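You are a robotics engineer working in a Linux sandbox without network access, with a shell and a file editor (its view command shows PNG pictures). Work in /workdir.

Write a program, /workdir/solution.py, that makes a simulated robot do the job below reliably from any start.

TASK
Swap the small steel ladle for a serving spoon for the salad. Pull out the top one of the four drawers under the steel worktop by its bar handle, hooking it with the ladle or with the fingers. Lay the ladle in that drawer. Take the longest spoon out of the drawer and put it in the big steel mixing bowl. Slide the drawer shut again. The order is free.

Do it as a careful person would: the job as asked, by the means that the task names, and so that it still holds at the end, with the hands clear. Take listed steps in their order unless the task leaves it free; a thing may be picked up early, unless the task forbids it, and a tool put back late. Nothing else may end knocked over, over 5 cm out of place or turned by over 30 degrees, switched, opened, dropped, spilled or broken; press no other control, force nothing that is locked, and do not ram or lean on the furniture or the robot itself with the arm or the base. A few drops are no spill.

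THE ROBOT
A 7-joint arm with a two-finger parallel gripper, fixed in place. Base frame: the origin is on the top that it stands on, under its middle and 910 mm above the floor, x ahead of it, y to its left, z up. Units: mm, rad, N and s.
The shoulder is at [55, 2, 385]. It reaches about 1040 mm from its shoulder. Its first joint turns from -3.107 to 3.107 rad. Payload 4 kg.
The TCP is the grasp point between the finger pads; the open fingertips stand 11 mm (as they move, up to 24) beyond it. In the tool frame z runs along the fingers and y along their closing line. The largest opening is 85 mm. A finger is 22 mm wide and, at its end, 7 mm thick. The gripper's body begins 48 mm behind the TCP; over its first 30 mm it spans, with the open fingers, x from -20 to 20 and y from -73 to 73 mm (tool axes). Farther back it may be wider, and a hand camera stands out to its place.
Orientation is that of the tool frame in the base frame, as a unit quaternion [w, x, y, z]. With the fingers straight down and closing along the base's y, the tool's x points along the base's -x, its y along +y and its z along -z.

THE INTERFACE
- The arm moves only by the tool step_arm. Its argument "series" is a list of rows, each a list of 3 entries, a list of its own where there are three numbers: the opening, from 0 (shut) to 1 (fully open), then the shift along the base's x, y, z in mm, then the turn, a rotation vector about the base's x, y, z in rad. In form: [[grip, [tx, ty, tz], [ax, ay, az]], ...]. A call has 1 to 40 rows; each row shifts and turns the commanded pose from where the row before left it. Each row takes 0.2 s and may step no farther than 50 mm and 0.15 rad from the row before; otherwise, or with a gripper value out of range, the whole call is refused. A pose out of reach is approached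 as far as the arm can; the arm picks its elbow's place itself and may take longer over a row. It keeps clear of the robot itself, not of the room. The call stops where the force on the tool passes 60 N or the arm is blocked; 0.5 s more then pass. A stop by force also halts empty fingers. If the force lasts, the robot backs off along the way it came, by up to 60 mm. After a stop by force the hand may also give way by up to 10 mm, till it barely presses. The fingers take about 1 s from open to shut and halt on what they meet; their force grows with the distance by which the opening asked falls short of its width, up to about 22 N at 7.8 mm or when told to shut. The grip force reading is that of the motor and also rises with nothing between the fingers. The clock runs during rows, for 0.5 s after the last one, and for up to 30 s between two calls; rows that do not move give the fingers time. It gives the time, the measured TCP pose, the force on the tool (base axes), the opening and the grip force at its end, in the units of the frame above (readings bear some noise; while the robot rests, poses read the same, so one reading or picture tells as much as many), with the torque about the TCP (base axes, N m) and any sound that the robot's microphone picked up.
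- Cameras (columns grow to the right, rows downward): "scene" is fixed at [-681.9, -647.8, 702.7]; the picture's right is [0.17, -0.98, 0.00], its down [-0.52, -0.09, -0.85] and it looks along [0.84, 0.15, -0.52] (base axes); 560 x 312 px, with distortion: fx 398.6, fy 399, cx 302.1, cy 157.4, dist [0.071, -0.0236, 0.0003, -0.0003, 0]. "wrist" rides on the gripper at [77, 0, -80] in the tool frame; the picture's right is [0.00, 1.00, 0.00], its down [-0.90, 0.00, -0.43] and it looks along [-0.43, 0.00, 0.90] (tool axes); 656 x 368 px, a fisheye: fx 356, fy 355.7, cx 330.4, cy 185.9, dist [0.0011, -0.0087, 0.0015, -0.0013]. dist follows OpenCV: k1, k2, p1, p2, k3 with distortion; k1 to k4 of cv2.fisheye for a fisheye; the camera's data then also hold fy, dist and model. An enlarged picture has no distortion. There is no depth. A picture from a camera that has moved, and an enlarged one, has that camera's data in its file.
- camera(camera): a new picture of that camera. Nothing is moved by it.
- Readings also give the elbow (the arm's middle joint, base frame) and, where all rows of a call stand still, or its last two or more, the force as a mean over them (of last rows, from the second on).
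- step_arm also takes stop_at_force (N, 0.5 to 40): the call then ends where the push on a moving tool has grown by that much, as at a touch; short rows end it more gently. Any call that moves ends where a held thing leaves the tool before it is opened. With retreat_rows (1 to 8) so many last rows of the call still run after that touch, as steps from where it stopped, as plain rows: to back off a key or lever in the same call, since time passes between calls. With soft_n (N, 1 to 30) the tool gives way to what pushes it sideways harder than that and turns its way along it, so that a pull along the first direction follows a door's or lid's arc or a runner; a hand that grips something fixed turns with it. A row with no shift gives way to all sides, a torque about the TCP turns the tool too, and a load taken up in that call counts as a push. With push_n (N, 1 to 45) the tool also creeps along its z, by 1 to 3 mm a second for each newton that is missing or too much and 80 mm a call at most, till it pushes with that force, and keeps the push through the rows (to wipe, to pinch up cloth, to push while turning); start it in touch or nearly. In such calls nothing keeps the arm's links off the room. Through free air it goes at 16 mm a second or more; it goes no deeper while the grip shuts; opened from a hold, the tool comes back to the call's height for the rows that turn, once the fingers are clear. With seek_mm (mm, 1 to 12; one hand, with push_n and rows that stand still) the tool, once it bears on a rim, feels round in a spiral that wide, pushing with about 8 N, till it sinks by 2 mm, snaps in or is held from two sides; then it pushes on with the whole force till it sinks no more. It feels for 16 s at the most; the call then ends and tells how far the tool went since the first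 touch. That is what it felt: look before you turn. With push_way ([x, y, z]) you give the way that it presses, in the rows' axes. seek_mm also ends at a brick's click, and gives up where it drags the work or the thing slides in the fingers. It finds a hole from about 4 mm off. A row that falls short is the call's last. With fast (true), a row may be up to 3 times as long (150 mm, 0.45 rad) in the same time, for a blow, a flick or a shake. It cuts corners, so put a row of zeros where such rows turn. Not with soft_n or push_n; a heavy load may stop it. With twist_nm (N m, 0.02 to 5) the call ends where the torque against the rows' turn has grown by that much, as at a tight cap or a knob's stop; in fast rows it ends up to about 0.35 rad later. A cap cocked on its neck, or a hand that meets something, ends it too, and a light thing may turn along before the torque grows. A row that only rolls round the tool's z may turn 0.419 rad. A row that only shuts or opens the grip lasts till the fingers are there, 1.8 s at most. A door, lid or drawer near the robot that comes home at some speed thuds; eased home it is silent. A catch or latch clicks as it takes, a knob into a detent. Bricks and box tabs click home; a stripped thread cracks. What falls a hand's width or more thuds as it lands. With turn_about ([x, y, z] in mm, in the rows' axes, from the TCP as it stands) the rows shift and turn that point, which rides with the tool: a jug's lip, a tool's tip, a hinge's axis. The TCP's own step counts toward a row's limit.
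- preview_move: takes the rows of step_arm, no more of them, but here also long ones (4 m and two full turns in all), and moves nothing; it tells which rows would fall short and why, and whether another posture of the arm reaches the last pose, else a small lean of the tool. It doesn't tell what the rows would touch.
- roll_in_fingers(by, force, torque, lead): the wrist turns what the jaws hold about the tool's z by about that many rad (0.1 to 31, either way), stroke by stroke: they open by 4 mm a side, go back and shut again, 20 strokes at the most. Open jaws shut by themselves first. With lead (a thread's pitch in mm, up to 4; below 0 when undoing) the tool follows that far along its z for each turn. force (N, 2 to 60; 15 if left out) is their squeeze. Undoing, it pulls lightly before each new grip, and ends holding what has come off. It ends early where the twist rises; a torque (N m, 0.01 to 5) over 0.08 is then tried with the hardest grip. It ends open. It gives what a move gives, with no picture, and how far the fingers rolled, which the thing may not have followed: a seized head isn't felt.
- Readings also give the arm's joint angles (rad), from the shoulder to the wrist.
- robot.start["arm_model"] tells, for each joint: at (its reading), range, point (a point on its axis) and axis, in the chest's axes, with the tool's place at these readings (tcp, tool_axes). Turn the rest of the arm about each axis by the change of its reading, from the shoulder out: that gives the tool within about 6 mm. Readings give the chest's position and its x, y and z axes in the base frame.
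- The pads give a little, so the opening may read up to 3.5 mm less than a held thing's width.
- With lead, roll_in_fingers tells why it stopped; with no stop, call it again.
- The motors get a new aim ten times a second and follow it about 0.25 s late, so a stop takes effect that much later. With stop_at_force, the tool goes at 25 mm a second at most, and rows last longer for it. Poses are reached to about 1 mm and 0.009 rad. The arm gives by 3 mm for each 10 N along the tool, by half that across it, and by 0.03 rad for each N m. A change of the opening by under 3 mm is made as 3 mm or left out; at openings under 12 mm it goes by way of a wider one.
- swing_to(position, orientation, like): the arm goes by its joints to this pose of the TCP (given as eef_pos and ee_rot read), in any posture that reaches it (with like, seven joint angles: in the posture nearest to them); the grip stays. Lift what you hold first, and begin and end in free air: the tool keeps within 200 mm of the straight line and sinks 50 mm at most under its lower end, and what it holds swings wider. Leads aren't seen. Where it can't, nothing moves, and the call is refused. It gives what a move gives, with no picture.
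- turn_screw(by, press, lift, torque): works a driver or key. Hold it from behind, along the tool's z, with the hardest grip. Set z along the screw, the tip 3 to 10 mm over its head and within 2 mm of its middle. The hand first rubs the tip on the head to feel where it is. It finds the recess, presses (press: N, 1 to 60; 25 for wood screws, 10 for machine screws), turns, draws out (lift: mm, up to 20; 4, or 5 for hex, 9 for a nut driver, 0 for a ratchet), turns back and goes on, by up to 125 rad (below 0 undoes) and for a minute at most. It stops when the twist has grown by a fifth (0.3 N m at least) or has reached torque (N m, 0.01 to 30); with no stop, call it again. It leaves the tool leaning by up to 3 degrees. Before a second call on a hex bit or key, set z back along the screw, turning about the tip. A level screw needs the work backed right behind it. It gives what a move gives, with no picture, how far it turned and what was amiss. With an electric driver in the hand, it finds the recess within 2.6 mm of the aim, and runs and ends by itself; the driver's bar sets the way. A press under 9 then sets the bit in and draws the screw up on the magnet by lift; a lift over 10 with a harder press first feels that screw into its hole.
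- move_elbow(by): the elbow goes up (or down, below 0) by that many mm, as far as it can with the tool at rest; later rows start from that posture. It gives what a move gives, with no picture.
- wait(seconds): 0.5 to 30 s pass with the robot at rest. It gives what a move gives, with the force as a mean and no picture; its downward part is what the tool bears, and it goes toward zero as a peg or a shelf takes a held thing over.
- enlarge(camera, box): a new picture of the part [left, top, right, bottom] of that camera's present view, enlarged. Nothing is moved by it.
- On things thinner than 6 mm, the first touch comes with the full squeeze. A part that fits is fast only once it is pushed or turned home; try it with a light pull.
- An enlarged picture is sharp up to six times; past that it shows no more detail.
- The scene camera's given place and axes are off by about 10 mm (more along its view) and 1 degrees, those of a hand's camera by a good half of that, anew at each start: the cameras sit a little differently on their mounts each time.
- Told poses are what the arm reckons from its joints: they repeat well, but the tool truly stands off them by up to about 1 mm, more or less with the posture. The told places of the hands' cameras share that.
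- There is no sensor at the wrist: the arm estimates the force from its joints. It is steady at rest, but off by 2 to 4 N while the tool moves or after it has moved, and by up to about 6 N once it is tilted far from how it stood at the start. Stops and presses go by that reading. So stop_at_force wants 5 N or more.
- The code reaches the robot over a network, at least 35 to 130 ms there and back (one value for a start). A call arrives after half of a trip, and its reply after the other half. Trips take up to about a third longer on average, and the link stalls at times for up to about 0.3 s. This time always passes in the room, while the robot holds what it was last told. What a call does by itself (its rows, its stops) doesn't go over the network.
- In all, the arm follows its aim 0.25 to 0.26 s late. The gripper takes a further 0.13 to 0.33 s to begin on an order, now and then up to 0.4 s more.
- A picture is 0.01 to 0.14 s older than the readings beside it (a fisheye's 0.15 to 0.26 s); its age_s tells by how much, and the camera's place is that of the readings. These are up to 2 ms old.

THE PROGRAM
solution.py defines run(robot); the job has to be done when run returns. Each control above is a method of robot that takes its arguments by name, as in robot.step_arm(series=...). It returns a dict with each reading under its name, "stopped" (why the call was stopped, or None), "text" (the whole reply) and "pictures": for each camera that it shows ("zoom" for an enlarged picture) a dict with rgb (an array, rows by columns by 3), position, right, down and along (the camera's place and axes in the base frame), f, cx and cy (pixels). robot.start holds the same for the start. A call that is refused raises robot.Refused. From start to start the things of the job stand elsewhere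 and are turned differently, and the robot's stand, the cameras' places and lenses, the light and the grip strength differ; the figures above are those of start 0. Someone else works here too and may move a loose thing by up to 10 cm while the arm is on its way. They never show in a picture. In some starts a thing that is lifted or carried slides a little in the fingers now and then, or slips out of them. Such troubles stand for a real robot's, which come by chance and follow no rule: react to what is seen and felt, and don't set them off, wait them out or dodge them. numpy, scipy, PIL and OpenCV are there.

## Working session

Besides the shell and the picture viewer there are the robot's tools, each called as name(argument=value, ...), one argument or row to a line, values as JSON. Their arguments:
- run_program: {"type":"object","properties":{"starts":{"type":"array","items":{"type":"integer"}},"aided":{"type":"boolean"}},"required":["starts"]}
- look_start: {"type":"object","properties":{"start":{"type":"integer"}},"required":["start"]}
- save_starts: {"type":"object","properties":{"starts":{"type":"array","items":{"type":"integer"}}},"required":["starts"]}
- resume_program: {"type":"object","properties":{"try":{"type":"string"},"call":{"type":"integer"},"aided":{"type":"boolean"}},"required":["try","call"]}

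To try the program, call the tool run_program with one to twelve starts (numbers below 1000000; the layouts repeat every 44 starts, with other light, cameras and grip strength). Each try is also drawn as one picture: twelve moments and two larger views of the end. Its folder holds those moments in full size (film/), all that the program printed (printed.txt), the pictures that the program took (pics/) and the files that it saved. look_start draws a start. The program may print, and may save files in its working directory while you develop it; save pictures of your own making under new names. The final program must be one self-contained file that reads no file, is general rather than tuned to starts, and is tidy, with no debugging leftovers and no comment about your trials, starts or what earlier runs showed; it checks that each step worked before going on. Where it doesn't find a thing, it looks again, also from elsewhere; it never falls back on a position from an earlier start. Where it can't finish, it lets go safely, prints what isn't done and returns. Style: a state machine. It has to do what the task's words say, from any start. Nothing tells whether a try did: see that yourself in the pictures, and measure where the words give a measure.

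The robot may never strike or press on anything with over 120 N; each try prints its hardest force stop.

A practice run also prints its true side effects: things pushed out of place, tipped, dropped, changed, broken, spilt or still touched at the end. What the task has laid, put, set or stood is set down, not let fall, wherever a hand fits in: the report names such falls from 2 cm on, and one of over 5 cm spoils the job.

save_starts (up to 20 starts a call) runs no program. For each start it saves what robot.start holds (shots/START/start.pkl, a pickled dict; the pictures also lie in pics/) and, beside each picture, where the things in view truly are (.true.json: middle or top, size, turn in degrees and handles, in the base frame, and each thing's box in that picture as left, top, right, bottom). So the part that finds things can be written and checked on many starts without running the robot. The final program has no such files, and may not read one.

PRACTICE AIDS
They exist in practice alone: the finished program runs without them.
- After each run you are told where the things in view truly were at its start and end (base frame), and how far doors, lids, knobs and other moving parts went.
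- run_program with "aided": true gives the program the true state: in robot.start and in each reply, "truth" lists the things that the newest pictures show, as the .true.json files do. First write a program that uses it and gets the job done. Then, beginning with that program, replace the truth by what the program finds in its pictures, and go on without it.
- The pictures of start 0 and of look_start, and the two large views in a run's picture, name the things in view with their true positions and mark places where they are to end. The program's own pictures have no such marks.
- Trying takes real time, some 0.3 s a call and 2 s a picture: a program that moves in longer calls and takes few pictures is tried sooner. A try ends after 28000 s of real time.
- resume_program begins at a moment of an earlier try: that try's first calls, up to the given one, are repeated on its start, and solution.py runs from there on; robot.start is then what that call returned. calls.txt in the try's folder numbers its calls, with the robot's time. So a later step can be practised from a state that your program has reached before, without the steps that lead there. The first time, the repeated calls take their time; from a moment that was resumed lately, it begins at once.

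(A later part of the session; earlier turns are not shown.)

```bash
cd /workdir && cat dev/p_job.py
```

```text
# ---------------------------------------------------------------- the job

State = enum.Enum("State", "SURVEY FIND_DRAWER FIND_THINGS UNLATCH DRAW_OUT TAKE_SPOON PUT_SPOON TAKE_LADLE LAY_LADLE "
                           "SHUT_DRAWER WITHDRAW DONE")
MAX_TRIES = 5
# For trouble in a state: the state to try again from, and the state to go on with once the tries are used up.
ON_TROUBLE = {
    State.SURVEY: (State.SURVEY, State.DONE),
    State.FIND_DRAWER: (State.SURVEY, State.DONE),
    State.FIND_THINGS: (State.FIND_THINGS, State.DONE),
    State.UNLATCH: (State.UNLATCH, State.SHUT_DRAWER),
    State.DRAW_OUT: (State.DRAW_OUT, State.SHUT_DRAWER),
    State.TAKE_SPOON: (State.TAKE_SPOON, State.TAKE_LADLE),
    State.PUT_SPOON: (State.TAKE_SPOON, State.TAKE_LADLE),
    State.TAKE_LADLE: (State.TAKE_LADLE, State.SHUT_DRAWER),
    State.LAY_LADLE: (State.TAKE_LADLE, State.SHUT_DRAWER),
    State.SHUT_DRAWER: (State.SHUT_DRAWER, State.WITHDRAW),
    State.WITHDRAW: (State.WITHDRAW, State.DONE),
}


# A place in the counter's frame to look at: from how far, how much slanting into the counter, and with the whole lens?
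View = collections.namedtuple("View", "place distance slant wide", defaults=(0.0, False))


class Job:
    """The state machine. Each state is a method that checks its own result and returns the next state."""

    def __init__(self, robot):
        self.robot = robot
        self.arm = Arm(robot)
        self.room = Room(self.arm)
        self.mount = np.zeros(6)
        self.told_places = []       # where on the hand each picture had the camera
        self.tries = collections.Counter()      # how often each state ran into trouble
        self.fumbles = collections.Counter()    # how often in a row the fingers got no hold of each utensil
        self.pictures = []          # the newest round of pictures
        self.missed = None          # the shape that the last search did not find
        self.side = None            # on which side of the robot, along the counter, the job lies
        self.aim = np.inf           # the ends of the utensil that the fingers last went for
        self.release = None         # the tool pose at which to let go of a held thing
        self.way_back = []          # tool poses that take a held thing back to where it lay
        self.ladle_laid = False
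        self.drawer_shut = True

    def run(self):
        state = State.SURVEY
        while state is not State.DONE:
            try:
                state = getattr(self, state.name.lower())()
            except (Trouble, self.robot.Refused) as trouble:
                print(f"{state.name}: {trouble}")
                self.get_clear()
                self.tries[state] += 1
                state = ON_TROUBLE[state][self.tries[state] >= MAX_TRIES]
        undone = [words for words, done in (("the longest spoon is not in the bowl", self.room.spoon_in_bowl),
                                            ("the ladle is not laid in the drawer", self.ladle_laid),
                                            ("the drawer is not shut", self.drawer_shut)) if not done]
        print("Not done: " + "; ".join(undone) + "." if undone else "Done.")

    # ------------------------------------------------------------ moving

    def go(self, p, R):
        """Rises as far as need be, goes across and comes down. The way across is planned anew once raised."""
        arm = self.arm
        for _ in range(7):
            route = plan_route(arm, self.room, p, R, arm.held)
            if route is None:
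                break
            if arm.miss(route.start, arm.R) < 8:
                arm.travel(route.goal, R, route.arch)
                arm.line(p, R)
                return
            arm.line(route.start)
        raise OutOfReach("no way there is clear")

    def approach(self, p, R, slow, force=8.0):
        """The last stretch to a pose, slowly and ready for a touch; how far short of it the tool stays."""
        self.arm.line(p + slow, R, step=25)
        self.arm.follow([(p, R)], step=5, stop_at_force=force)
        return float(np.linalg.norm(self.arm.p - p))

    def back_off(self, distance):
        self.arm.line(self.arm.p - distance * self.arm.R[:, 2], step=25)

    def let_go(self, opening):
        """Lets go of the held thing, draws the hand back, and gives where the thing was left."""
        thing, self.arm.held = self.arm.held.carried(self.arm.p, self.arm.R), None
        self.arm.set_opening(opening)
        self.back_off(110)
        return thing

    def get_clear(self):
        """After trouble: takes a held thing back to where it lay, and draws the empty hand away."""
        arm, failures = self.arm, (Trouble, self.robot.Refused)
        with contextlib.suppress(*failures):
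            if arm.held is not None:
                self.go(*self.way_back[0])
                arm.follow(self.way_back[1:-1], step=20)
                self.approach(*self.way_back[-1], self.way_back[-2][0] - self.way_back[-1][0])
                self.let_go(PICK_OPENING)
                return
        with contextlib.suppress(*failures):
            if arm.held is not None:
                arm.follow([(arm.p + (FLOOR - arm.p[2]) * UP, arm.R)], step=5, stop_at_force=8)
        arm.held = None
        with contextlib.suppress(*failures):
            if arm.grip == 0 and arm.opening > EMPTY:
                arm.set_opening(HANDLE_OPENING)
            if self.room.frame is not None and arm.p[2] < 200:
                self.back_off(90)
        with contextlib.suppress(*failures):
            if arm.p[2] < 60:
                arm.line(arm.p + 60 * UP)

    # ------------------------------------------------------------ looking

    def snap(self, wide):
        """What the hand camera shows once the arm has come to rest: all of it, or its middle square enlarged.

        Wherever on the hand the camera is told to sit, its place is given as at CAMERA_PLACE: mounts count from there.
        """
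        arm, (height, width, _) = self.arm, self.robot.start["pictures"]["wrist"]["rgb"].shape
        arm.note(self.robot.wait(seconds=0.5))
        if wide:
            shot = self.robot.camera(camera="wrist")["pictures"]["wrist"]
        else:
            box = [(width - height) // 2, 0, (width + height) // 2, height]
            shot = self.robot.enlarge(camera="wrist", box=box)["pictures"]["zoom"]
        self.told_places.append((shot["position"] - arm.p) @ arm.R)
        return dict(shot, position=shot["position"] + arm.R @ (CAMERA_PLACE - np.mean(self.told_places, axis=0)))

    def picture(self, wide=False):
        picture, held = Picture(self.snap(wide), self.mount, self.arm.opening), self.arm.held
        if held is not None:
            picture.hide(held.at(held.shape.head))
        return picture

    def look(self, views):
        """Pictures of the views that are in reach. Empty fingers open wide there, to be out of the picture."""
        self.pictures, frame = [], self.room.frame
        for view in views:
            pose = plan_view(self.arm, self.room, frame.at(*view.place), view.distance, view.slant * frame.y - UP)
            if pose is not None:
                with contextlib.suppress(OutOfReach):
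                    self.go(*pose)
                    if self.arm.held is None and self.arm.grip < 1:
                        self.arm.set_opening(FULL_OPENING)
                    self.pictures.append(self.picture(view.wide))
        return self.pictures

    def search(self, find, *rounds):
        """Takes the views of one round after another till find gives something for a round's pictures; else None."""
        found = (find(pictures) for pictures in map(self.look, rounds) if pictures)
        return next((result for result in found if result is not None), None)

    def worktop_views(self):
        """Rounds of views that cover more and more of the worktop."""
        return ([View((x * self.side, 170, 0), 500) for x in (-190, 190)],
                [View((x * self.side, 140, 0), 420, 0.35) for x in (130, -130)],
                [View((x * self.side, 200, 0), 480) for x in (-430, 430)])

    def drawer_views(self):
        """Rounds of views of the open drawer: from above, then slanting in under the worktop."""
        middle = (FRONT_WALL - self.room.pulled + EDGE) / 2
        return ([View((x * self.side, middle, FLOOR), 460) for x in (-110, 110)],
                [View((0, EDGE - 50, FLOOR), 480, 0.6)],
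                [View((x * self.side, EDGE, FLOOR), 400, 0.9) for x in (-130, 130)])

    def inspect(self, thing):
        """Looks from close by at where a utensil is thought to lie; gives it as it is seen, and how well it shows."""
        room, height = self.room, thing.ground()
        for _ in range(2):
            x, y, _ = room.frame.local(thing.ends().mean(axis=0))
            hidden = room.frame.local(thing.at(thing.shape.points))[:, 1].max() - EDGE + 25 if height == FLOOR else 0
            slant = max(hidden, 0) / 110 + 0.1 * (sum(self.tries.values()) % 3)
            views = ([View((x, y, height), 360, slant + more)] for more in (0, 0.25, 0.5))
            seen, quality = self.search(lambda pictures: find_lying(thing.shape, pictures, room, height, thing),
                                        *views) or (None, 0.0)
            if quality < MAYBE or np.linalg.norm(seen.origin - thing.origin) < 40:
                break
            thing = seen
        return seen, quality

    def confirm(self, thing, quality):
        """Inspects a utensil that is believed in this much; the belief stands if it is seen to lie just so."""
        seen, close = self.inspect(thing)
        agrees = close > MAYBE and np.abs(seen.ends() - thing.ends()).max() < 18
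        return seen, max(close, quality) if agrees else close

    def seek(self, shape, rounds, expected=None):
        """A lying utensil, checked from close by: the first that surely shows, else the likeliest; or None.

        Once a search has missed it, it may show less well.
        """
        best = (None, LIKELY - 0.05 * (self.missed is shape))
        if expected is not None:
            best = highest([best, self.inspect(expected)])
        for views in rounds:
            if best[1] > SURE:
                break
            thing, quality = find_lying(shape, self.look(views), self.room, views[0].place[2])
            if quality > MAYBE:
                best = highest([best, self.confirm(thing, quality)])
        self.missed = shape if best[0] is None else None
        return best[0]

    def seek_bowl(self):
        room = self.room
        rounds = [] if room.bowl is None else [[View(room.frame.local(room.bowl.top), 400)]]
        bowl = self.search(lambda pictures: find_bowl(pictures, room), *rounds, *self.worktop_views())
        if bowl is None:
            raise Trouble("the mixing bowl is not to be seen")
        room.bowl = bowl

    def seek_spoon_in_bowl(self):
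        """Looks into the bowl and notes whether the spoon is in it."""
        def find(pictures):
            room.bowl = find_bowl(pictures, room) or room.bowl
            return find_in_bowl(pictures[0], room)

        room = self.room
        place = room.frame.local(room.bowl.top)
        room.spoon_in_bowl = self.search(find, [View(place, 400)], [View(place, 350, 0.3)])
        return room.spoon_in_bowl

    def measure_pull(self):
        """How far the drawer is out. What the arm reckons is finer than a picture, so it stands if that agrees."""
        room = self.room
        views = ((room.pulled, 0.35 if room.pulled < 60 else 0.1), (room.pulled, 0.7), (100, 0.4), (330, 0.2))
        seen = self.search(lambda pictures: find_pull(pictures[0], room.frame),
                           *([View((0, -out, BAR_HEIGHT), 340, slant)] for out, slant in views))
        if seen is None:
            raise Trouble("the drawer's handle is not to be seen")
        if abs(seen - room.pulled) > 7:
            room.pulled = max(seen, 0.0)
        return room.pulled

    # ------------------------------------------------------------ picking up and putting down

    def plan_take(self, thing, height, plan_release):
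        """A grasp of a utensil, the poses that lift it to this height, and the pose at which to let it go; or None.

        After a fumble the fingers go for another part of the handle, and lower.
        """
        fumbles = self.fumbles[thing.shape]
        favourite = thing.shape.grips[fumbles % 2]
        grips = [(u, 0.4 * abs(u - favourite) + 300 * crowding(self.pictures, thing, u)) for u in thing.shape.grips]
        for p, R in itertools.islice(grasps(self.arm, self.room, thing, grips, 1.5 - 0.7 * min(fumbles, 3)), 100):
            held = thing.in_tool(p, R)
            lift = plan_lift(self.arm, self.room, held, p, R, height)
            release = lift and plan_release(thing, held)
            if release:
                return p, R, lift, release
        return None

    def draw_near(self, thing):
        """Draws a utensil from under the worktop, or from too far off, and gives about where it is then."""
        arm, planners = self.arm, (plan_draw, plan_rake) if thing.ground() == FLOOR else (plan_fetch,)
        drag = next(filter(None, (planner(arm, self.room, thing) for planner in planners)), None)
        if drag is None:
            raise Trouble(f"the {thing.shape.name} is out of reach")
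        arm.set_opening(drag.opening)
        self.go(drag.p + drag.away, drag.R)
        if self.approach(drag.p, drag.R, 50 * unit(drag.away), force=6) > 10:
            raise Trouble("the fingers met something on their way down")
        arm.set_opening(0)
        arm.follow([(arm.p + drag.shift, drag.last_R)], step=4, stop_at_force=12)
        drawn = arm.p - drag.p
        arm.set_opening(drag.opening)
        arm.line(arm.p + 5 * UP + 0.2 * drag.away)
        arm.line(arm.p + 0.7 * drag.away, step=25)
        return Utensil(thing.shape, thing.origin + drawn * [1, 1, 0], thing.axes)

    def take(self, thing, height, plan_release):
        """Takes a utensil by its handle and lifts it to this height.

        A look before the fingers shut checks that it still lies there, unless it was just found there a second time.
        """
        arm, name = self.arm, thing.shape.name
        plan = self.plan_take(thing, height, plan_release)
        for _ in range(4):
            if plan is None:
                thing, quality = self.inspect(self.draw_near(thing))
                if quality < LIKELY:
                    raise Trouble(f"the {name} is no longer to be seen")
                plan = self.plan_take(thing, height, plan_release)
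        if plan is None:
            raise Trouble(f"no grasp of the {name} is in reach")
        p, R, lift, self.release = plan
        arm.set_opening(PICK_OPENING)
        self.go(p - HOVER * R[:, 2], R)
        self.fumbles[thing.shape] += 1
        self.close_in(p, R)
        seen_again, self.aim = np.abs(thing.ends() - self.aim).max() < 10, thing.ends()
        if not seen_again and not handle_shows(self.picture(wide=True), thing):
            raise Trouble(f"the {name} does not lie between the fingers as planned")
        if not EMPTY < arm.set_opening(0) < 22:
            raise Trouble(f"the fingers did not shut on the {name}'s handle")
        arm.held, self.way_back = thing.in_tool(p, R), lift[::-1] + [(p, R)]
        for poses, step in ((lift[:1], 8), (lift[1:], 25)):
            if not arm.follow(poses, step):
                raise Trouble(f"the {name} does not come free")
            self.fumbles[thing.shape] = 0

    def close_in(self, p, R):
        """Brings the fingers down round a handle; a leaning hand narrows them on the way to keep them off the top."""
        slow = -60 * R[:, 2]
        for opening in CLOSING_STEPS:
            back = max(lowest_point(p, R, CLOSING_STEPS[-1]) - lowest_point(p, R, opening), 0) / -R[2, 2]
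            self.arm.set_opening(opening)
            if self.approach(p - back * R[:, 2], R, slow + back * R[:, 2]) > 6:
                raise Trouble("the fingers met something on their way down")
            if back < 1:
                return
            slow = self.arm.p - p

    def lower_spoon(self, p, R, watch):
        """Lowers the spoon stretch by stretch while the bowl shows in its place; True if it may be let go then."""
        def stayed():
            return not watch or bowl_shows(self.picture(wide=True), self.room)

        for height in (110, 75, 40, 0):
            if not stayed():
                return False
            if not self.arm.follow([(p + height * UP, R)], step=5, stop_at_force=8):
                break
        return np.linalg.norm(self.arm.p - p) < 40 and stayed()

    # ------------------------------------------------------------ states

    def survey(self):
        """Looks down from high up where the scene camera points, for the hand camera's mount and the top's edge."""
        arm, start, room = self.arm, self.robot.start["pictures"], self.room
        scene = start["scene"]
        aim = scene["position"] - scene["along"] * scene["position"][2] / scene["along"][2]
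        attempt = self.tries[State.SURVEY] + self.tries[State.FIND_DRAWER]
        bearing = np.arctan2(aim[1], aim[0]) + 0.15 * attempt * (-1) ** attempt
        shots = []
        for out in (heading(bearing + offset) for offset in (-0.3, 0.3, 0.0)):
            pose = camera_pose(arm.shoulder * [1, 1, 0] + 430 * out + 530 * UP, -UP, out)
            (arm.travel if room.frame is None else self.go)(*pose)
            shots.append(self.snap(wide=True))
        mount = find_mount([Picture(shot, self.mount, None) for shot in shots + [start["wrist"]]])
        eye, p, R = Picture(shots[-1], mount, None).eye, arm.p, arm.R
        for spin in (turn(out, 0.65 * np.sign(arm.joints[0])), turn(UP, 1.5)):
            arm.travel(eye + spin @ (p - eye), spin @ R)
            shots.append(self.snap(wide=True))
        *downwards, aside, spun = (Picture(shot, mount, arm.opening) for shot in shots)
        self.mount = find_turn(downwards[-1], spun, aside, mount)
        for picture in downwards + [spun]:
            picture.set_mount(self.mount)
        room.frame = find_edge(downwards + [spun])
        if room.frame is None:
            raise Trouble("the worktop's edge is not to be seen")
        self.side = np.sign(np.dot(aim, room.frame.x))
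        return State.FIND_DRAWER

    def find_drawer(self):
        """Looks along the front under the worktop for the stack of four drawers."""
        room = self.room
        along = self.search(lambda pictures: find_drawers(pictures[0], room.frame),
                            *([View((x * self.side, 0, -160), 430, 1.0, wide=True)] for x in (560, 750, 350)))
        if along is None:
            raise Trouble("the drawers are not to be seen")
        room.frame = Frame(room.frame.at(along, 0, 0), room.frame.y)
        return State.FIND_THINGS

    def find_things(self):
        """Looks over the worktop, sets the frame right by its edge, and finds the bowl and the ladle."""
        room, pictures = self.room, self.look(self.worktop_views()[0])
        if pictures:
            room.frame = fit_edge(pictures, room.frame)
            room.bowl = find_bowl(pictures, room)
        if room.bowl is None:
            self.seek_bowl()
        ladle, quality = find_lying(LADLE, pictures, room, 0.0)
        room.ladle = ladle if quality > SURE else self.seek(LADLE, self.worktop_views())
        if room.ladle is None:
            raise Trouble("the ladle is not to be seen")
        return State.UNLATCH

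    def unlatch(self):
        """Takes the bar between the fingers and pulls the drawer off its catch, far enough to hook it from above."""
        arm, room = self.arm, self.room
        if self.measure_pull() > UNLATCHED - 15:
            return State.DRAW_OUT
        moves = HandleMoves(arm, room)
        angles = moves.pinch_angles(UNLATCHED)
        p, R = moves.pinch(*angles, room.pulled)
        arm.set_opening(HANDLE_OPENING)
        self.go(p - 100 * R[:, 2], R)
        if self.approach(p, R, -35 * R[:, 2], force=12) > 6 or not 7 < arm.set_opening(0) < 16:
            raise Trouble("the fingers did not get round the bar")
        self.drawer_shut = False
        off_catch = moves.pinch(*angles, min(room.pulled + 50, UNLATCHED))
        if arm.follow([off_catch], step=3):
            arm.follow([moves.pinch(*angles, UNLATCHED)], step=12, start=off_catch)
        room.pulled += np.dot(p - arm.p, room.frame.y)
        arm.set_opening(HANDLE_OPENING)
        self.back_off(70)
        if self.measure_pull() < UNLATCHED - 15:
            raise Trouble("the drawer did not follow the hand")
        return State.DRAW_OUT

    def draw_out(self):
        """Hooks the shut fingers behind the bar and draws the drawer out as far as the arm can push it back from."""
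        arm, room = self.arm, self.room
        moves = HandleMoves(arm, room)
        goal = moves.longest_pull()
        if self.tries[State.DRAW_OUT] and self.measure_pull() > goal - 25:
            return State.TAKE_SPOON
        p, R = moves.hook(room.pulled, gap=4)
        arm.set_opening(0)
        self.go(p - 80 * R[:, 2], R)
        if self.approach(p, R, -40 * R[:, 2], force=10) > 6:
            raise Trouble("the fingers did not get behind the bar")
        path = [moves.hook(pulled) for pulled in np.linspace(room.pulled + 15, goal - 20, 5)]
        if arm.follow(path, step=14):
            arm.follow([moves.hook(goal - 3)], step=5, stop_at_force=12, start=path[-1])
        room.pulled += np.dot(p - arm.p, room.frame.y)
        arm.follow([(arm.p + 2 * room.frame.y, arm.R)])
        self.back_off(110)
        if self.measure_pull() < goal - 25:
            raise Trouble("the drawer did not come all the way")
        return State.TAKE_SPOON

    def take_spoon(self):
        """Looks where the bowl is by now and that it is empty, then takes the spoon from wherever it lies."""
        arm, room = self.arm, self.room
        if self.seek_spoon_in_bowl():
            return State.TAKE_LADLE
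        spoon = self.seek(SPOON, self.drawer_views() + self.worktop_views())
        if spoon is None:
            raise Trouble("the longest spoon is not to be seen")
        self.take(spoon, 170, lambda _, held: plan_lean(arm, room, held))
        return State.PUT_SPOON

    def put_spoon(self):
        """Leans the spoon in the bowl, watching the bowl unless a look from afar has just shown that it stayed."""
        arm, room, moved = self.arm, self.room, np.inf
        for _ in range(4):
            pose = plan_lean(arm, room, arm.held)
            if pose is None:
                raise Trouble("the bowl is out of reach with this hold of the spoon")
            p, R = pose
            self.go(p + 150 * UP, R)
            if self.lower_spoon(p, R, watch=moved > 6):
                break
            arm.line(p + 150 * UP, R, step=15)
            before = room.bowl
            self.seek_bowl()
            moved = np.linalg.norm(room.bowl.top - before.top)
        else:
            raise Trouble("the spoon does not go into the bowl")
        room.spoon_in_bowl = self.let_go(30)
        if not self.seek_spoon_in_bowl():
            raise Trouble("the spoon is not to be seen in the bowl")
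        return State.TAKE_LADLE

    def take_ladle(self):
        """Maps the free part of the drawer's floor, then takes the ladle from wherever it lies."""
        room = self.room
        from_above, *slanting = self.drawer_views()
        floor_map = self.search(lambda pictures: FloorMap(pictures, room), from_above)
        if floor_map is None:
            raise Trouble("the drawer's floor is not to be seen")
        room.first_floor_map = room.first_floor_map or floor_map
        ladle = self.seek(LADLE, (from_above, *self.worktop_views(), *slanting), room.ladle)
        if ladle is None:
            raise Trouble("the ladle is not to be seen")
        room.ladle = ladle
        self.take(ladle, 110, lambda thing, held: plan_lay(self.arm, room, thing, held, floor_map))
        return State.LAY_LADLE

    def lay_ladle(self):
        p, R = self.release
        self.go(p + (130 - p[2]) * UP, R)
        self.approach(p, R, 35 * UP)
        _, quality = self.confirm(self.let_go(PICK_OPENING), SURE)
        if quality < LIKELY and self.seek(LADLE, self.drawer_views()) is None:
            raise Trouble("the ladle is not to be seen in the drawer")
        self.ladle_laid = True
        return State.SHUT_DRAWER

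    def shut_drawer(self):
        """Pushes on the bar with the shut fingers, and eases the drawer home till its catch clicks."""
        arm, room = self.arm, self.room
        if self.drawer_shut:
            return State.WITHDRAW
        moves, force = HandleMoves(arm, room), min(25 + 8 * self.tries[State.SHUT_DRAWER], 40)
        lean = moves.push_lean(self.measure_pull()) or 0.7
        p, R = moves.push(lean, room.pulled, gap=9)
        arm.set_opening(0)
        self.go(p - 100 * R[:, 2], R)
        if self.approach(p, R, -40 * R[:, 2], force=10) > 6:
            raise Trouble("the fingers did not get in front of the bar")
        path = [moves.push(lean, pulled) for pulled in np.linspace(room.pulled + 9, min(room.pulled + 9, 25), 6)]
        if arm.follow(path, step=14):
            arm.follow([moves.push(lean, -25)], step=4, stop_at_force=force, start=path[-1])
        pressed_home = arm.clicked or force == 40
        room.pulled = 0.0 if arm.clicked else max(room.pulled + 7 + np.dot(p - arm.p, room.frame.y), 0.0)
        arm.line(arm.p - 15 * room.frame.y - 80 * arm.R[:, 2], step=25)
        if self.measure_pull() > SHUT or not pressed_home:
            raise Trouble("the drawer is not home")
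        self.drawer_shut = True
        return State.WITHDRAW

    def withdraw(self):
        """Ends high over the bowl, with a last look that the spoon is still in it."""
        self.seek_spoon_in_bowl()
        return State.DONE


def run(robot):
    Job(robot).run()
```

```bash
cd /workdir && cat dev/p_see.py
```

```text
NOTES = []
NOTE = NOTES.append
# ---------------------------------------------------------------- pictures

class Outline:
    """Points along curves, each with the curve's direction there and the number of the part that it belongs to."""

    def __init__(self, *parts, spacing=4.0):
        rows = []
        for number, curves in enumerate(parts):
            for curve in map(np.array, curves):
                run = np.append(0, np.cumsum(np.linalg.norm(np.diff(curve, axis=0), axis=1)))
                marks = np.linspace(0, run[-1], int(run[-1] / spacing) + 2)
                knots = np.column_stack([np.interp(marks, run, column) for column in curve.T])
                steps = np.diff(knots, axis=0)
                tangents = steps / (np.linalg.norm(steps, axis=1, keepdims=True) + 1e-9)
                rows.append(np.column_stack([knots[1:] - steps / 2, tangents, np.full(len(steps), number)]))
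        rows = np.vstack(rows).astype(np.float32)
        self.points, self.tangents = rows[:, :3], rows[:, 3:6]
        self.members = np.float32(rows[:, 6:] == np.arange(len(parts)))


def edge_tensor(image):
    """The gradient at twice its angle, so that both sides of a line add up; its length is the edge's energy."""
    gx, gy = (cv2.Scharr(image, cv2.CV_32F, *order) / 32 for order in ((1, 0), (0, 1)))
    tensor = cv2.GaussianBlur(np.dstack([(gx * gx - gy * gy).mean(2), (2 * gx * gy).mean(2)]), (0, 0), 0.6)
    return tensor, np.linalg.norm(tensor, axis=2)


class Picture:
    """A picture of the hand camera, turned into a field that tells where sharp edges are and how they run."""

    def __init__(self, data, mount, opening):
        self.data = data
        self.told_axes = np.column_stack([data[name] for name in ("right", "down", "along")])
        self.R = self.told_axes @ CAMERA_AXES.T
        self.p = data["position"] - self.R @ CAMERA_PLACE
        self.set_mount(mount)
        light = cv2.GaussianBlur(np.log(data["rgb"].astype(np.float32) + 12), (0, 0), 0.7)
        self.texture = np.clip((light - cv2.GaussianBlur(light, (0, 0), 3)).mean(2), -0.1, 0.1)
        tensor, energy = edge_tensor(light)
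        _, detail = edge_tensor(light - 0.85 * cv2.GaussianBlur(light, (0, 0), 1.9))
        self.sharpness = detail / (detail + max(6 * np.median(detail), 1e-4))
        field = tensor * (self.sharpness / (cv2.dilate(energy, np.ones((3, 3))) + 1e-9))[..., None]
        self.fields = {0: np.dstack([field, np.ones_like(energy)])}
        if opening is not None:
            self.hide_fingers(opening)

    def set_mount(self, mount):
        """Corrects the camera's place by a shift and by a turn about the TCP, both in its own axes."""
        spin = Rotation.from_rotvec(self.told_axes @ mount[3:]).as_matrix()
        self.eye = np.float32(self.p + spin @ (self.data["position"] + self.told_axes @ mount[:3] - self.p))
        self.axes = np.float32(spin @ self.told_axes)

    def project(self, points):
        data = self.data
        x, y, z = np.moveaxis((np.asarray(points, np.float32) - self.eye) @ self.axes, -1, 0)
        if data.get("model") == "fisheye":
            off_axis = np.hypot(x, y) + 1e-6
            angle = np.arctan2(off_axis, z)
            scale = angle * np.polyval(np.float32([*data["dist"][::-1], 1]), angle * angle) / off_axis
        else:
            scale = 1 / np.maximum(z, 1e-3)
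        return data["cx"] + data["f"] * x * scale, data["cy"] + data.get("fy", data["f"]) * y * scale

    def ground(self, height):
        """Where the ray of each pixel of an enlarged picture comes down to this height."""
        v, u = np.indices(self.sharpness.shape, np.float32)
        rays = np.dstack([u - self.data["cx"], v - self.data["cy"], np.full_like(u, self.data["f"])]) @ self.axes.T
        return self.eye + rays * ((height - self.eye[2]) / np.minimum(rays[..., 2:], -1e-3))

    def only(self, mask):
        """A copy of the picture with all but these pixels out of view."""
        part = copy.copy(self)
        part.fields = {0: self.fields[0] * mask[..., None]}
        return part

    def hide(self, points):
        """Takes the hull of these points, given in tool axes, out of view."""
        covered, corners = np.zeros(self.sharpness.shape, np.uint8), self.project(self.p + points @ self.R.T)
        cv2.fillConvexPoly(covered, cv2.convexHull(np.int32(np.clip(np.column_stack(corners), -1e4, 1e4))), 1)
        self.fields = self.only(covered == 0).fields

    def hide_fingers(self, opening):
        half, tip = opening / 2, tip_reach(opening)
        for side, box in itertools.product((1, -1), (((-13, 13), (half - 1.5, half + 13), (tip - 40, tip + 1)),
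                                                     ((-20, 20), (half - 8, half + 32), (tip - 64, tip - 34)))):
            self.hide(np.array(list(itertools.product(*box))) * [1, side, 1])

    def sample(self, image, u, v):
        u, v, shape = np.float32(u).reshape(-1, u.shape[-1]), np.float32(v).reshape(-1, u.shape[-1]), u.shape
        chunks = [cv2.remap(image, u[i:i + 30000], v[i:i + 30000], cv2.INTER_LINEAR) for i in range(0, len(u), 30000)]
        return np.concatenate(chunks).reshape(shape + image.shape[2:])

    def edges_near(self, points):
        """Whether sharp edges show close to each of these points."""
        strength = cv2.GaussianBlur(np.hypot(*np.moveaxis(self.fields[0], -1, 0)[:2]), (0, 0), 5)
        return self.sample(cv2.dilate(strength, np.ones((9, 9))), *self.project(points[None] + 10 * UP))[0] > 0.12

    def busy(self, points):
        """Whether something shows at each of these points of a plain surface."""
        strength = cv2.GaussianBlur(np.hypot(*np.moveaxis(self.fields[0], -1, 0)[:2]), (0, 0), 2)
        return self.sample(strength, *self.project(points)) > 0.2

    def agreement(self, points, tangents, blur=0):
        """How well, from -1 to 1, an edge runs along each point's tangent, and whether the point is in view."""
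        if blur not in self.fields:
            gain = np.float32([1 + blur / 2, 1 + blur / 2, 1])
            self.fields[blur] = np.clip(cv2.GaussianBlur(self.fields[0], (0, 0), blur) * gain, -1, 1)
        u, v = self.project(points)
        du, dv = np.subtract(self.project(points + tangents), (u, v))
        a, b, seen = np.moveaxis(self.sample(self.fields[blur], u, v), -1, 0)
        return (a * (dv * dv - du * du) - b * 2 * du * dv) / (du * du + dv * dv + 1e-9), seen


def climb(score, start, steps):
    """The nearest peak of score, and its height."""
    start, steps = np.array(start, float), np.array(steps, float)
    simplex = np.vstack([np.zeros(len(start)), np.eye(len(start))])
    best = optimize.minimize(lambda x: -score(start + x * steps), simplex[0], method="Nelder-Mead",
                             options=dict(initial_simplex=simplex, xatol=0.05, fatol=1e-3, maxfev=300))
    return start + best.x * steps, -best.fun


def highest(found):
    return max(found, key=lambda peak: peak[1])


def peaks(scores, places, apart, count):
    """The indices of the best scores whose places lie apart from each other."""
    found, left = [], np.array(scores, float)
    while len(found) < count and np.isfinite(left.max(initial=-np.inf)):
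        found.append(int(np.argmax(left)))
        left[np.linalg.norm(places - places[found[-1]], axis=1) < apart] = -np.inf
    return found


def match(pictures, model, origins, axes, slack=0.0, least_seen=0.6):
    """For each origin, how well each part of a model placed there shows, give or take slack mm.

    A model gives its outline for the way to the eye. A part counts as poorer where less than the share
    least_seen of it is in view.
    """
    origins, total, seen = np.reshape(origins, (-1, 1, 3)), 0, 0
    for picture in pictures:
        to_eye = picture.eye - origins.mean(axis=(0, 1))
        outline = model(*np.round(unit(to_eye) @ axes, 1))
        blur = np.round(2 * slack * picture.data["f"] / np.linalg.norm(to_eye)) / 2
        points, tangents = np.float32(origins + outline.points @ axes.T), np.float32(outline.tangents @ axes.T)
        shares = np.array(picture.agreement(points, tangents, blur)) @ (outline.members / outline.members.sum(axis=0))
        total, seen = total + shares[0], seen + shares[1]
    return total / np.maximum(seen, least_seen)


# ---------------------------------------------------------------- how the things look

@functools.lru_cache(maxsize=None)
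def finger_model(*_):
    return Outline([np.array(edge) * [1, side, 1] for side in (1, -1) for edge in (
        [(11, 48.8, -25), (11, 48.8, 5)], [(11, 43.75, -25), (11, 43.75, 5)], [(-11.2, 42.5, -22), (-11.2, 42.5, 5)],
        [(8.8, 43.5, 10.3), (8.8, 48, 10.3)], [(6, 42.5, 11.1), (-6, 42.5, 11.1)], [(11, 44, -26.5), (11, 48, -26.5)])],
        spacing=2)


@functools.lru_cache(maxsize=None)
def edge_model(*_):
    """The bright line on the worktop's rounded edge."""
    return Outline([[(-900, EDGE + 2.4, 0), (900, EDGE + 2.4, 0)]], spacing=12)


@functools.lru_cache(maxsize=None)
def bar_model(*toward):
    """The streaks along a bar handle and its posts, and the places beside and beyond it where none should be."""
    x, y = np.eye(3)[:2]
    across_bar, across_post = unit(np.cross(x, toward)), unit(np.cross(y, toward))

    def along_bar(offsets, start, end):
        return [[offset * across_bar + side * u * x for u in (start, end)] for offset in offsets for side in (1, -1)]

    return Outline(along_bar((-6, -3, 0, 3, 6), 0, 98),
                   [[side * 80 * x + offset * across_post + v * y for v in (9, 38)]
                    for offset in (-4, 0, 4) for side in (1, -1)],
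                   along_bar((-10, 10), 0, 98), along_bar((-4, 0, 4), 106, 140), spacing=8)


@functools.lru_cache(maxsize=None)
def bowl_model(*_):
    return Outline(*([circle(z * UP, UP, radius)] for radius, z in ((129.5, 123.5), (122, 124), (57, 4))), spacing=10)


def arc(ring, keep):
    """The stretch of a closed curve whose points are marked."""
    first = np.argmax(keep & ~np.roll(keep, 1))
    return np.roll(ring, -first, axis=0)[:keep.sum()]


@functools.lru_cache(maxsize=None)
def utensil_model(shape, spacing, *toward):
    """The handle's outer and inner half, the head's far contour and its rim, and where a longer thing would go on."""
    marks = np.linspace(*shape.handle[[0, -1], 0], 13)
    outer, inner = shape.sides(marks[:7], toward), shape.sides(marks[6:], toward)
    view = axes_from(toward, [1, 0, 0.01])
    flat = np.float32(shape.head @ view[:, :2])
    hull = shape.head[cv2.convexHull(flat, returnPoints=False)[:, 0]] @ view
    hull[:, 2] = hull[:, 2].mean()
    contour = arc(hull, hull[:, 0] > hull[:, 0].min() + 0.2 * np.ptp(hull[:, 0])) @ view.T
    from_behind = np.dot(shape.inward, toward) >= 0.05
    rim = arc(shape.rim, (shape.rim - shape.tips[1]) @ toward > -1) if from_behind else shape.rim
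    return Outline(outer + [[side[0] - [3, 0, 0] for side in outer]], inner, [contour], [rim],
                   [[side[0] + u * unit(side[0] - side[-1]) for u in (18, 45)] for side in outer], spacing=spacing)


def rate_bar(pictures, frame, places, slack):
    bar, posts, beside, beyond = match(pictures, bar_model, frame.origin + places @ frame.axes.T, frame.axes, slack).T
    return 0.6 * bar + 0.4 * posts - 0.25 * np.maximum(beside, 0) - 0.3 * np.maximum(beyond, 0)


def rate_utensil(picture, thing, slack, shifts=0.0):
    model = functools.partial(utensil_model, thing.shape, 3 + 4 * slack)
    outer, inner, contour, rim, beyond = match([picture], model, thing.origin + shifts, thing.axes, slack).T
    poorest = np.min([outer, inner, 0.65 * contour + 0.35 * rim], axis=0)
    return (outer + inner + contour + rim) / 8 + poorest / 2 - 0.3 * np.maximum(beyond, 0)


def unhidden(picture, room, height):
    """The part of a picture that shows the top at this height, with no furniture or bowl in the way."""
    def ground(z):
        return np.moveaxis(room.frame.local(picture.ground(z)), -1, 0)[:2]

    if height < FLOOR / 2:
        low, high = room.drawer_floor()
        mask = ((ground(0)[1] < EDGE - 3) & (ground(-38)[1] < EDGE - 3) & (ground(-43)[1] > 62 - room.pulled)
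                & (ground(FLOOR)[1] < high[1] - 7))
        for z, margin in ((FLOOR + 17, -3), (WALL_TOP, 4)):
            mask &= np.all((ground(z).T > low + margin) & (ground(z).T < high - margin), axis=-1).T
    else:
        mask = np.abs(ground(0)[1] - EDGE) > 7
    if room.bowl is not None:
        for radius, z in BOWL_PROFILE[2:]:
            mask &= np.linalg.norm((picture.ground(z) - room.bowl.top)[..., :2], axis=2) > radius + 4
    return picture.only(mask)


# ---------------------------------------------------------------- finding things

MAYBE, LIKELY, SURE = 0.36, 0.44, 0.53      # how well a utensil shows


def find_mount(pictures):
    """How the hand camera sits off CAMERA_PLACE, from where the open fingers show in its pictures."""
    def score(shifts, roll, slack=0.0):
        total = 0
        for picture in pictures:
            picture.set_mount([0, 0, 0, 0, 0, roll])
            origins = picture.p - shifts @ picture.told_axes.T
            total = total + match([picture], finger_model, origins, picture.R, slack)[:, 0]
        return total / len(pictures)

    shifts = grid((-14, 15), (-14, 15), (-20, 21, 2))
    best, _ = highest(climb(lambda x: score(x[:3], x[3])[0], [*shifts[i], roll], [0.5, 0.5, 1, 0.005])
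                      for i in peaks(score(shifts, 0.0, 0.45), shifts, 3, 2) for roll in (-0.01, 0, 0.01))
    return np.array([*best[:3], 0, 0, best[3]])


def find_turn(ahead, spun, aside, mount):
    """The mount with the turn that makes three pictures from one spot agree: downwards, spun round, to the side."""
    points = (ahead.eye * [1, 1, 0] + grid((-360, 360, 4), (-360, 360, 4), (0, 1))).reshape(180, 180, 3)

    def likeness(other, angles):
        views = []
        for picture in (ahead, other):
            picture.set_mount([*mount[:3], *angles])
            views.append(picture.sample(picture.texture * picture.fields[0][..., 2], *picture.project(points)))
        a, b = (view * (views[0] * views[1] != 0) for view in views)
        return np.sum(a * b) / np.sqrt(np.sum(a * a) * np.sum(b * b) + 1e-9)

    tilts = grid((-0.033, 0.034, 0.003), (-0.033, 0.034, 0.003))
    tilt, _ = climb(lambda x: likeness(spun, [*x, 0]), max(tilts, key=lambda x: likeness(spun, [*x, 0])), [0.001] * 2)
    roll = max(np.arange(-0.035, 0.035, 0.0005), key=lambda x: likeness(aside, [*tilt, x]))
    NOTE([mount[5], likeness(spun, [*tilt, roll]), likeness(aside, [*tilt, roll])])
    return np.array([*mount[:3], *tilt, roll])


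def rate_edge(pictures, frame, offsets, slack):
    origins = frame.origin + np.reshape(offsets, (-1, 1)) * frame.y
    return np.array([match([picture], edge_model, origins, frame.axes, slack)[:, 0] for picture in pictures])


def find_edge(pictures):
    """A frame at the long straight edge of the top that the robot stands on, or None."""
    def score(angle, offsets, slack):
        shares = rate_edge(pictures, Frame([0, 0], heading(angle)), offsets, slack)
        return (shares.mean(axis=0) + shares.min(axis=0)) / 2

    lines = grid((0, 2 * np.pi, 0.012), (-350, -60, 3))
    scores = np.concatenate([score(angle, np.unique(lines[:, 1]), 2.0) for angle in np.unique(lines[:, 0])])
    (angle, offset), quality = highest(climb(lambda x: score(*x, 1.0)[0], lines[i], [0.005, 2])
                                       for i in peaks(scores, lines * [500, 1], 8, 6))
    NOTE(quality)
    return Frame(offset * heading(angle), heading(angle)) if quality > 0.1 else None


def fit_edge(pictures, frame):
    """The frame, shifted and turned to where the worktop's edge shows in pictures taken from over the top."""
    def moved(angle, offset):
        return Frame(frame.at(0, offset, 0), turn(UP, angle) @ frame.y)

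    best = np.zeros(2)
    for slack in (3.0, 1.5, 0.7):
        best, _ = climb(lambda x: rate_edge(pictures, moved(*x), 0.0, slack).mean(), best, [0.002 * slack, slack])
    return moved(*best)


def find_drawers(picture, frame):
    """How far along the counter the stack of four drawers is, from their bar handles; or None."""
    middle = frame.local(picture.eye)[0]
    places = grid((middle - 560, middle + 560, 2), (-10, 11, 2), (BAR_HEIGHT, BAR_HEIGHT + 1))
    scores = np.concatenate([np.mean([rate_bar([picture], frame, part - below * DRAWER_PITCH * UP, 1.0)
                                      for below in range(4)], axis=0) for part in np.array_split(places, 10)])
    NOTE([round(float(scores[i]),2) for i in peaks(scores,places,30,3)])
    return places[scores.argmax(), 0] if scores.max() > 0.23 else None


def find_pull(picture, frame):
    """How far the top drawer is out, from where its bar shows; or None."""
    places = grid((-490, 15, 1), (-18, 19, 2), (BAR_HEIGHT, BAR_HEIGHT + 1))[:, [1, 0, 2]]
    scores = np.concatenate([rate_bar([picture], frame, part, 0.7) for part in np.array_split(places, 20)])
    NOTE([round(float(scores[i]),2) for i in peaks(scores,places,30,2)])
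    return -places[scores.argmax(), 1] if scores.max() > 0.38 else None


def find_bowl(pictures, room):
    """The mixing bowl on the worktop, or None."""
    def score(feet, axes, slack):
        return match(pictures, bowl_model, feet, axes, slack) @ [0.5, 0.3, 0.2]

    def fit(place):
        def rate(x, slack):
            bowl = Bowl(x[:2], x[2:])
            return score(bowl.foot, bowl.axes, slack)[0] - 0.5 * np.hypot(*x[2:])

        best = [*place[:2], 0, 0]
        for slack in (3.0, 1.0):
            best, quality = climb(lambda x: rate(x, slack), best, slack * np.array([2, 2, 0.015, 0.015]))
        return Bowl(best[:2], best[2:]), quality

    places = room.frame.origin + grid((-650, 651, 5), (50, 420, 5), (0, 1)) @ room.frame.axes.T
    bowl, quality = highest(fit(places[i]) for i in peaks(score(places, np.eye(3), 3.0), places, 8, 5))
    NOTE([quality, np.degrees(np.arccos(bowl.axes[2,2]))])
    return bowl if quality > 0.35 else None


def bowl_shows(picture, room):
    """Whether the bowl's rim, of which little may be in view, runs where it is thought to be."""
    feet = room.bowl.foot + grid((-6, 7, 2), (-6, 7, 2), (0, 1))
    quality = match([picture], bowl_model, feet, room.bowl.axes, 1.5, least_seen=0.12)[:, :2].mean(axis=1).max()
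    NOTE(quality)
    return quality > 0.3


def handle_shows(picture, thing):
    """Whether a lying utensil's handle, of which little may be in view, runs where it is thought to be."""
    model, scores = functools.partial(utensil_model, thing.shape, 3.0), []
    for axes in (turn(UP, spin) @ thing.axes for spin in np.radians(np.arange(-3, 4))):
        origins = thing.origin + np.outer(np.arange(-4, 4.1, 0.5), level(np.cross(UP, axes[:, 0])))
        scores.append(match([picture], model, origins, axes, 0.5, least_seen=0.3)[:, :2].mean(axis=1))
    NOTE(np.max(scores))
    return np.max(scores) > 0.35


def best_apart(guesses, count):
    """The best ways of lying that differ from each other, out of these pairs of a way and its score."""
    marks = np.array([[*place, *(100 * heading(bearing)), 20 * roll] for (place, bearing, roll), _ in guesses])
    return [guesses[i][0] for i in peaks([score for _, score in guesses], marks, 15, count)]


class Scan:
    """Looks in a picture for a utensil on the top at this height. A way of lying is a place, a bearing and a roll.

    With a rise, the utensil's handle is propped up by about that angle on a wall of the drawer.
    """

    def __init__(self, shape, picture, room, height, rise=0.0):
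        self.shape, self.frame, self.rise = shape, room.frame, rise
        self.picture = picture if rise else unhidden(picture, room, height)
        self.low, self.high = room.drawer_floor() if height == FLOOR else np.array([(-650, EDGE - 100), (650, 400)])
        places = self.frame.origin + grid(*zip(self.low, self.high, (7, 7)), (height, height + 1)) @ self.frame.axes.T
        self.places = places[self.picture.edges_near(places + 90 * rise * UP)]

    def misfit(self, thing, places):
        """How far a utensil put at each of these places goes through a wall, or its propped handle keeps off one."""
        def beyond(points):
            middles, spread = self.frame.local(places)[:, :2], points @ self.frame.axes[:, :2]
            return np.maximum(self.low - middles - spread.min(axis=0), middles + spread.max(axis=0) - self.high).max(1)

        if not self.rise:
            return beyond(thing.at(self.shape.points))
        spine = thing.at(self.shape.spine(np.arange(self.shape.handle[0, 0], 50, 3)))
        on_wall = spine[[np.argmax(spine[:, 2] < WALL_TOP - FLOOR)]]
        return np.maximum(beyond(thing.at(self.shape.head)), np.abs(beyond(on_wall)) - 8)

    def rate(self, places, bearing, roll, slack, more_rise=0.0):
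        """How well the utensil shows at each of these places, and fits in there."""
        thing = Utensil.lying(self.shape, np.zeros(3), bearing, roll, self.rise + more_rise)
        places = np.reshape(places, (-1, 3))
        misfit = np.maximum(self.misfit(thing, places) - 2 - 2 * slack, 0)
        return rate_utensil(self.picture, thing, slack, places[:, None]) - 0.02 * misfit

    def settle(self, place, bearing, roll):
        """The best of the ways of lying close to this one, and its score."""
        places = place + grid((-18, 19, 3), (-7.5, 8, 2.5), (0, 1)) @ turn(UP, bearing).T
        bearings = bearing + np.radians(np.arange(-5, 6, 2))
        scores = np.array([self.rate(places, other, roll, 1.7) for other in bearings])
        i, j = np.unravel_index(scores.argmax(), scores.shape)
        return (places[j], bearings[i], roll), scores.max()

    def fit(self, place, bearing, roll):
        """The utensil lying about like this that shows best, and how well it does."""
        def way(x):
            rolled = np.clip(roll + 0.45 * np.tanh(x[3]), -self.shape.most_roll, self.shape.most_roll)
            return place + [x[0], x[1], 0], bearing + x[2], rolled

        def score(x, slack):
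            return self.rate(*way(x), slack, x[4:].sum())[0] - self.shape.roll_cost * abs(way(x)[2])

        steps = np.array([1, 1, 0.01, 0.2, 0.02][:5 if self.rise else 4])
        best = 0 * steps
        for slack in (2.5, 1.0):
            best, quality = climb(lambda x: score(x, slack), best, slack * steps)
        return Utensil.lying(self.shape, *way(best), self.rise + best[4:].sum()), quality

    def sweep(self, rolls):
        """The best fits in all of the picture."""
        guesses = []
        for roll, bearing in itertools.product(rolls, np.radians(np.arange(0, 360, 6))):
            thing = Utensil.lying(self.shape, np.zeros(3), bearing, roll, self.rise)
            places = self.places[self.misfit(thing, self.places) < 20]
            scores = self.rate(places, bearing, roll, 3.5) if len(places) else []
            guesses += [((places[i], bearing, roll), scores[i]) for i in peaks(scores, places, 30, 3)]
        guesses = [self.settle(*guess) for guess in best_apart(guesses, 30 * len(rolls))]
        return [self.fit(*guess) for guess in best_apart(guesses, 4)]


def newness(thing, room):
    """It speaks for a ladle in the drawer that the floor under it was free at first, and against it if it was not."""
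    if thing is None or thing.shape is not LADLE or thing.ground() != FLOOR or room.first_floor_map is None:
        return 0.0
    spine = room.frame.local(thing.at(LADLE.spine(np.arange(-80.0, 90, 10))))[:, :2]
    mapped = spine[:, 1] < EDGE - 25
    return np.mean(mapped * np.where(room.first_floor_map.gap(spine) > 6, 0.14, -0.14))


def find_lying(shape, pictures, room, height, expected=None):
    """The likeliest utensil of this shape on the worktop or on the drawer's floor, and how well it shows."""
    scans, fits = [Scan(shape, picture, room, height) for picture in pictures], [(None, 0.0)]
    if expected is not None:
        (x, y, _), bearing, _ = expected.rest()
        fits += [scan.fit(*scan.settle(np.array([x, y, height]), bearing, roll)[0])
                 for scan in scans for roll in itertools.chain(*shape.rolls)]
    for rolls in shape.rolls:
        if highest(fits)[1] < SURE:
            fits += [fit for scan in scans for fit in scan.sweep(rolls)]
    NOTE([len(fits),round(float(highest(fits)[1]),2),round(float(max([q for t, q in fits if t is None or np.abs(t.origin - highest(fits)[0].origin).max() > 50])),2)])
    return highest((thing, quality + newness(thing, room)) for thing, quality in fits)


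def find_in_bowl(picture, room):
    """The spoon that leans in the bowl, or None."""
    def moved(thing, x):
        return Utensil(SPOON, thing.origin + x[:3], thing.axes @ Rotation.from_rotvec(x[3:]).as_matrix())

    def fit(thing):
        best, quality = climb(lambda x: rate_utensil(picture, moved(thing, x), 1.5)[0], np.zeros(6),
                              [3, 3, 3, 0.15, 0.04, 0.03])
        return moved(thing, best), quality

    guesses = [room.bowl.holding(leaning_spoon(lean, roll, skew), bearing)
               for lean, roll, skew, bearing in itertools.product(
                   (0.5, 0.6, 0.67, 0.78), (0,), (-0.15, -0.07, 0, 0.07, 0.15), np.arange(0, 6.28, 0.06))]
    scores = [rate_utensil(picture, thing, 3.5)[0] for thing in guesses]
    marks = np.array([thing.ends().ravel() for thing in guesses])
    thing, quality = highest(fit(guesses[i]) for i in peaks(scores, marks, 15, 4))
    NOTE(quality)
    return thing if quality > 0.3 else None


def crowding(pictures, thing, u):
    """How much of the drawer's floor is taken where the fingers would come down to grasp a thing's handle at u."""
    if thing.ground() != FLOOR:
        return 0.0
    finger = grid((-13, 14, 2), (PICK_OPENING / 2, PICK_OPENING / 2 + 10, 2), (FLOOR + 6, FLOOR + 7))
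    fingers = np.array([finger, finger * [1, -1, 1]]) @ turn(UP, thing.rest()[1]).T
    points = thing.at(thing.shape.spine(u)) * [1, 1, 0] + fingers
    return max((picture.busy(points).mean() for picture in pictures), default=0.0)


class FloorMap:
    """How far each place of the open drawer's floor is from anything that lies there, or from what is not seen."""
    CELL = 2.0

    def __init__(self, pictures, room):
        self.corner = np.array([-HALF_WIDTH, FRONT_WALL - room.pulled])
        xs, ys = np.arange(self.corner[0], HALF_WIDTH, self.CELL), np.arange(self.corner[1], EDGE, self.CELL)
        cells = np.stack([*np.meshgrid(xs, ys, indexing="ij"), np.full((len(xs), len(ys)), FLOOR + 6)], axis=-1)
        points = room.frame.origin + cells @ room.frame.axes.T
        seen, taken = np.zeros((2, len(xs), len(ys)), bool)
        for picture in (unhidden(picture, room, FLOOR) for picture in pictures):
            seen |= picture.sample(picture.fields[0][..., 2], *picture.project(points)) > 0.9
            taken |= picture.busy(points)
        self.distances = ndimage.distance_transform_edt(np.pad(seen & ~taken, 1))[1:-1, 1:-1] * self.CELL

    def gap(self, places):
        cells = np.moveaxis((places - self.corner) / self.CELL, -1, 0)
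        return ndimage.map_coordinates(self.distances, cells, order=0)
```

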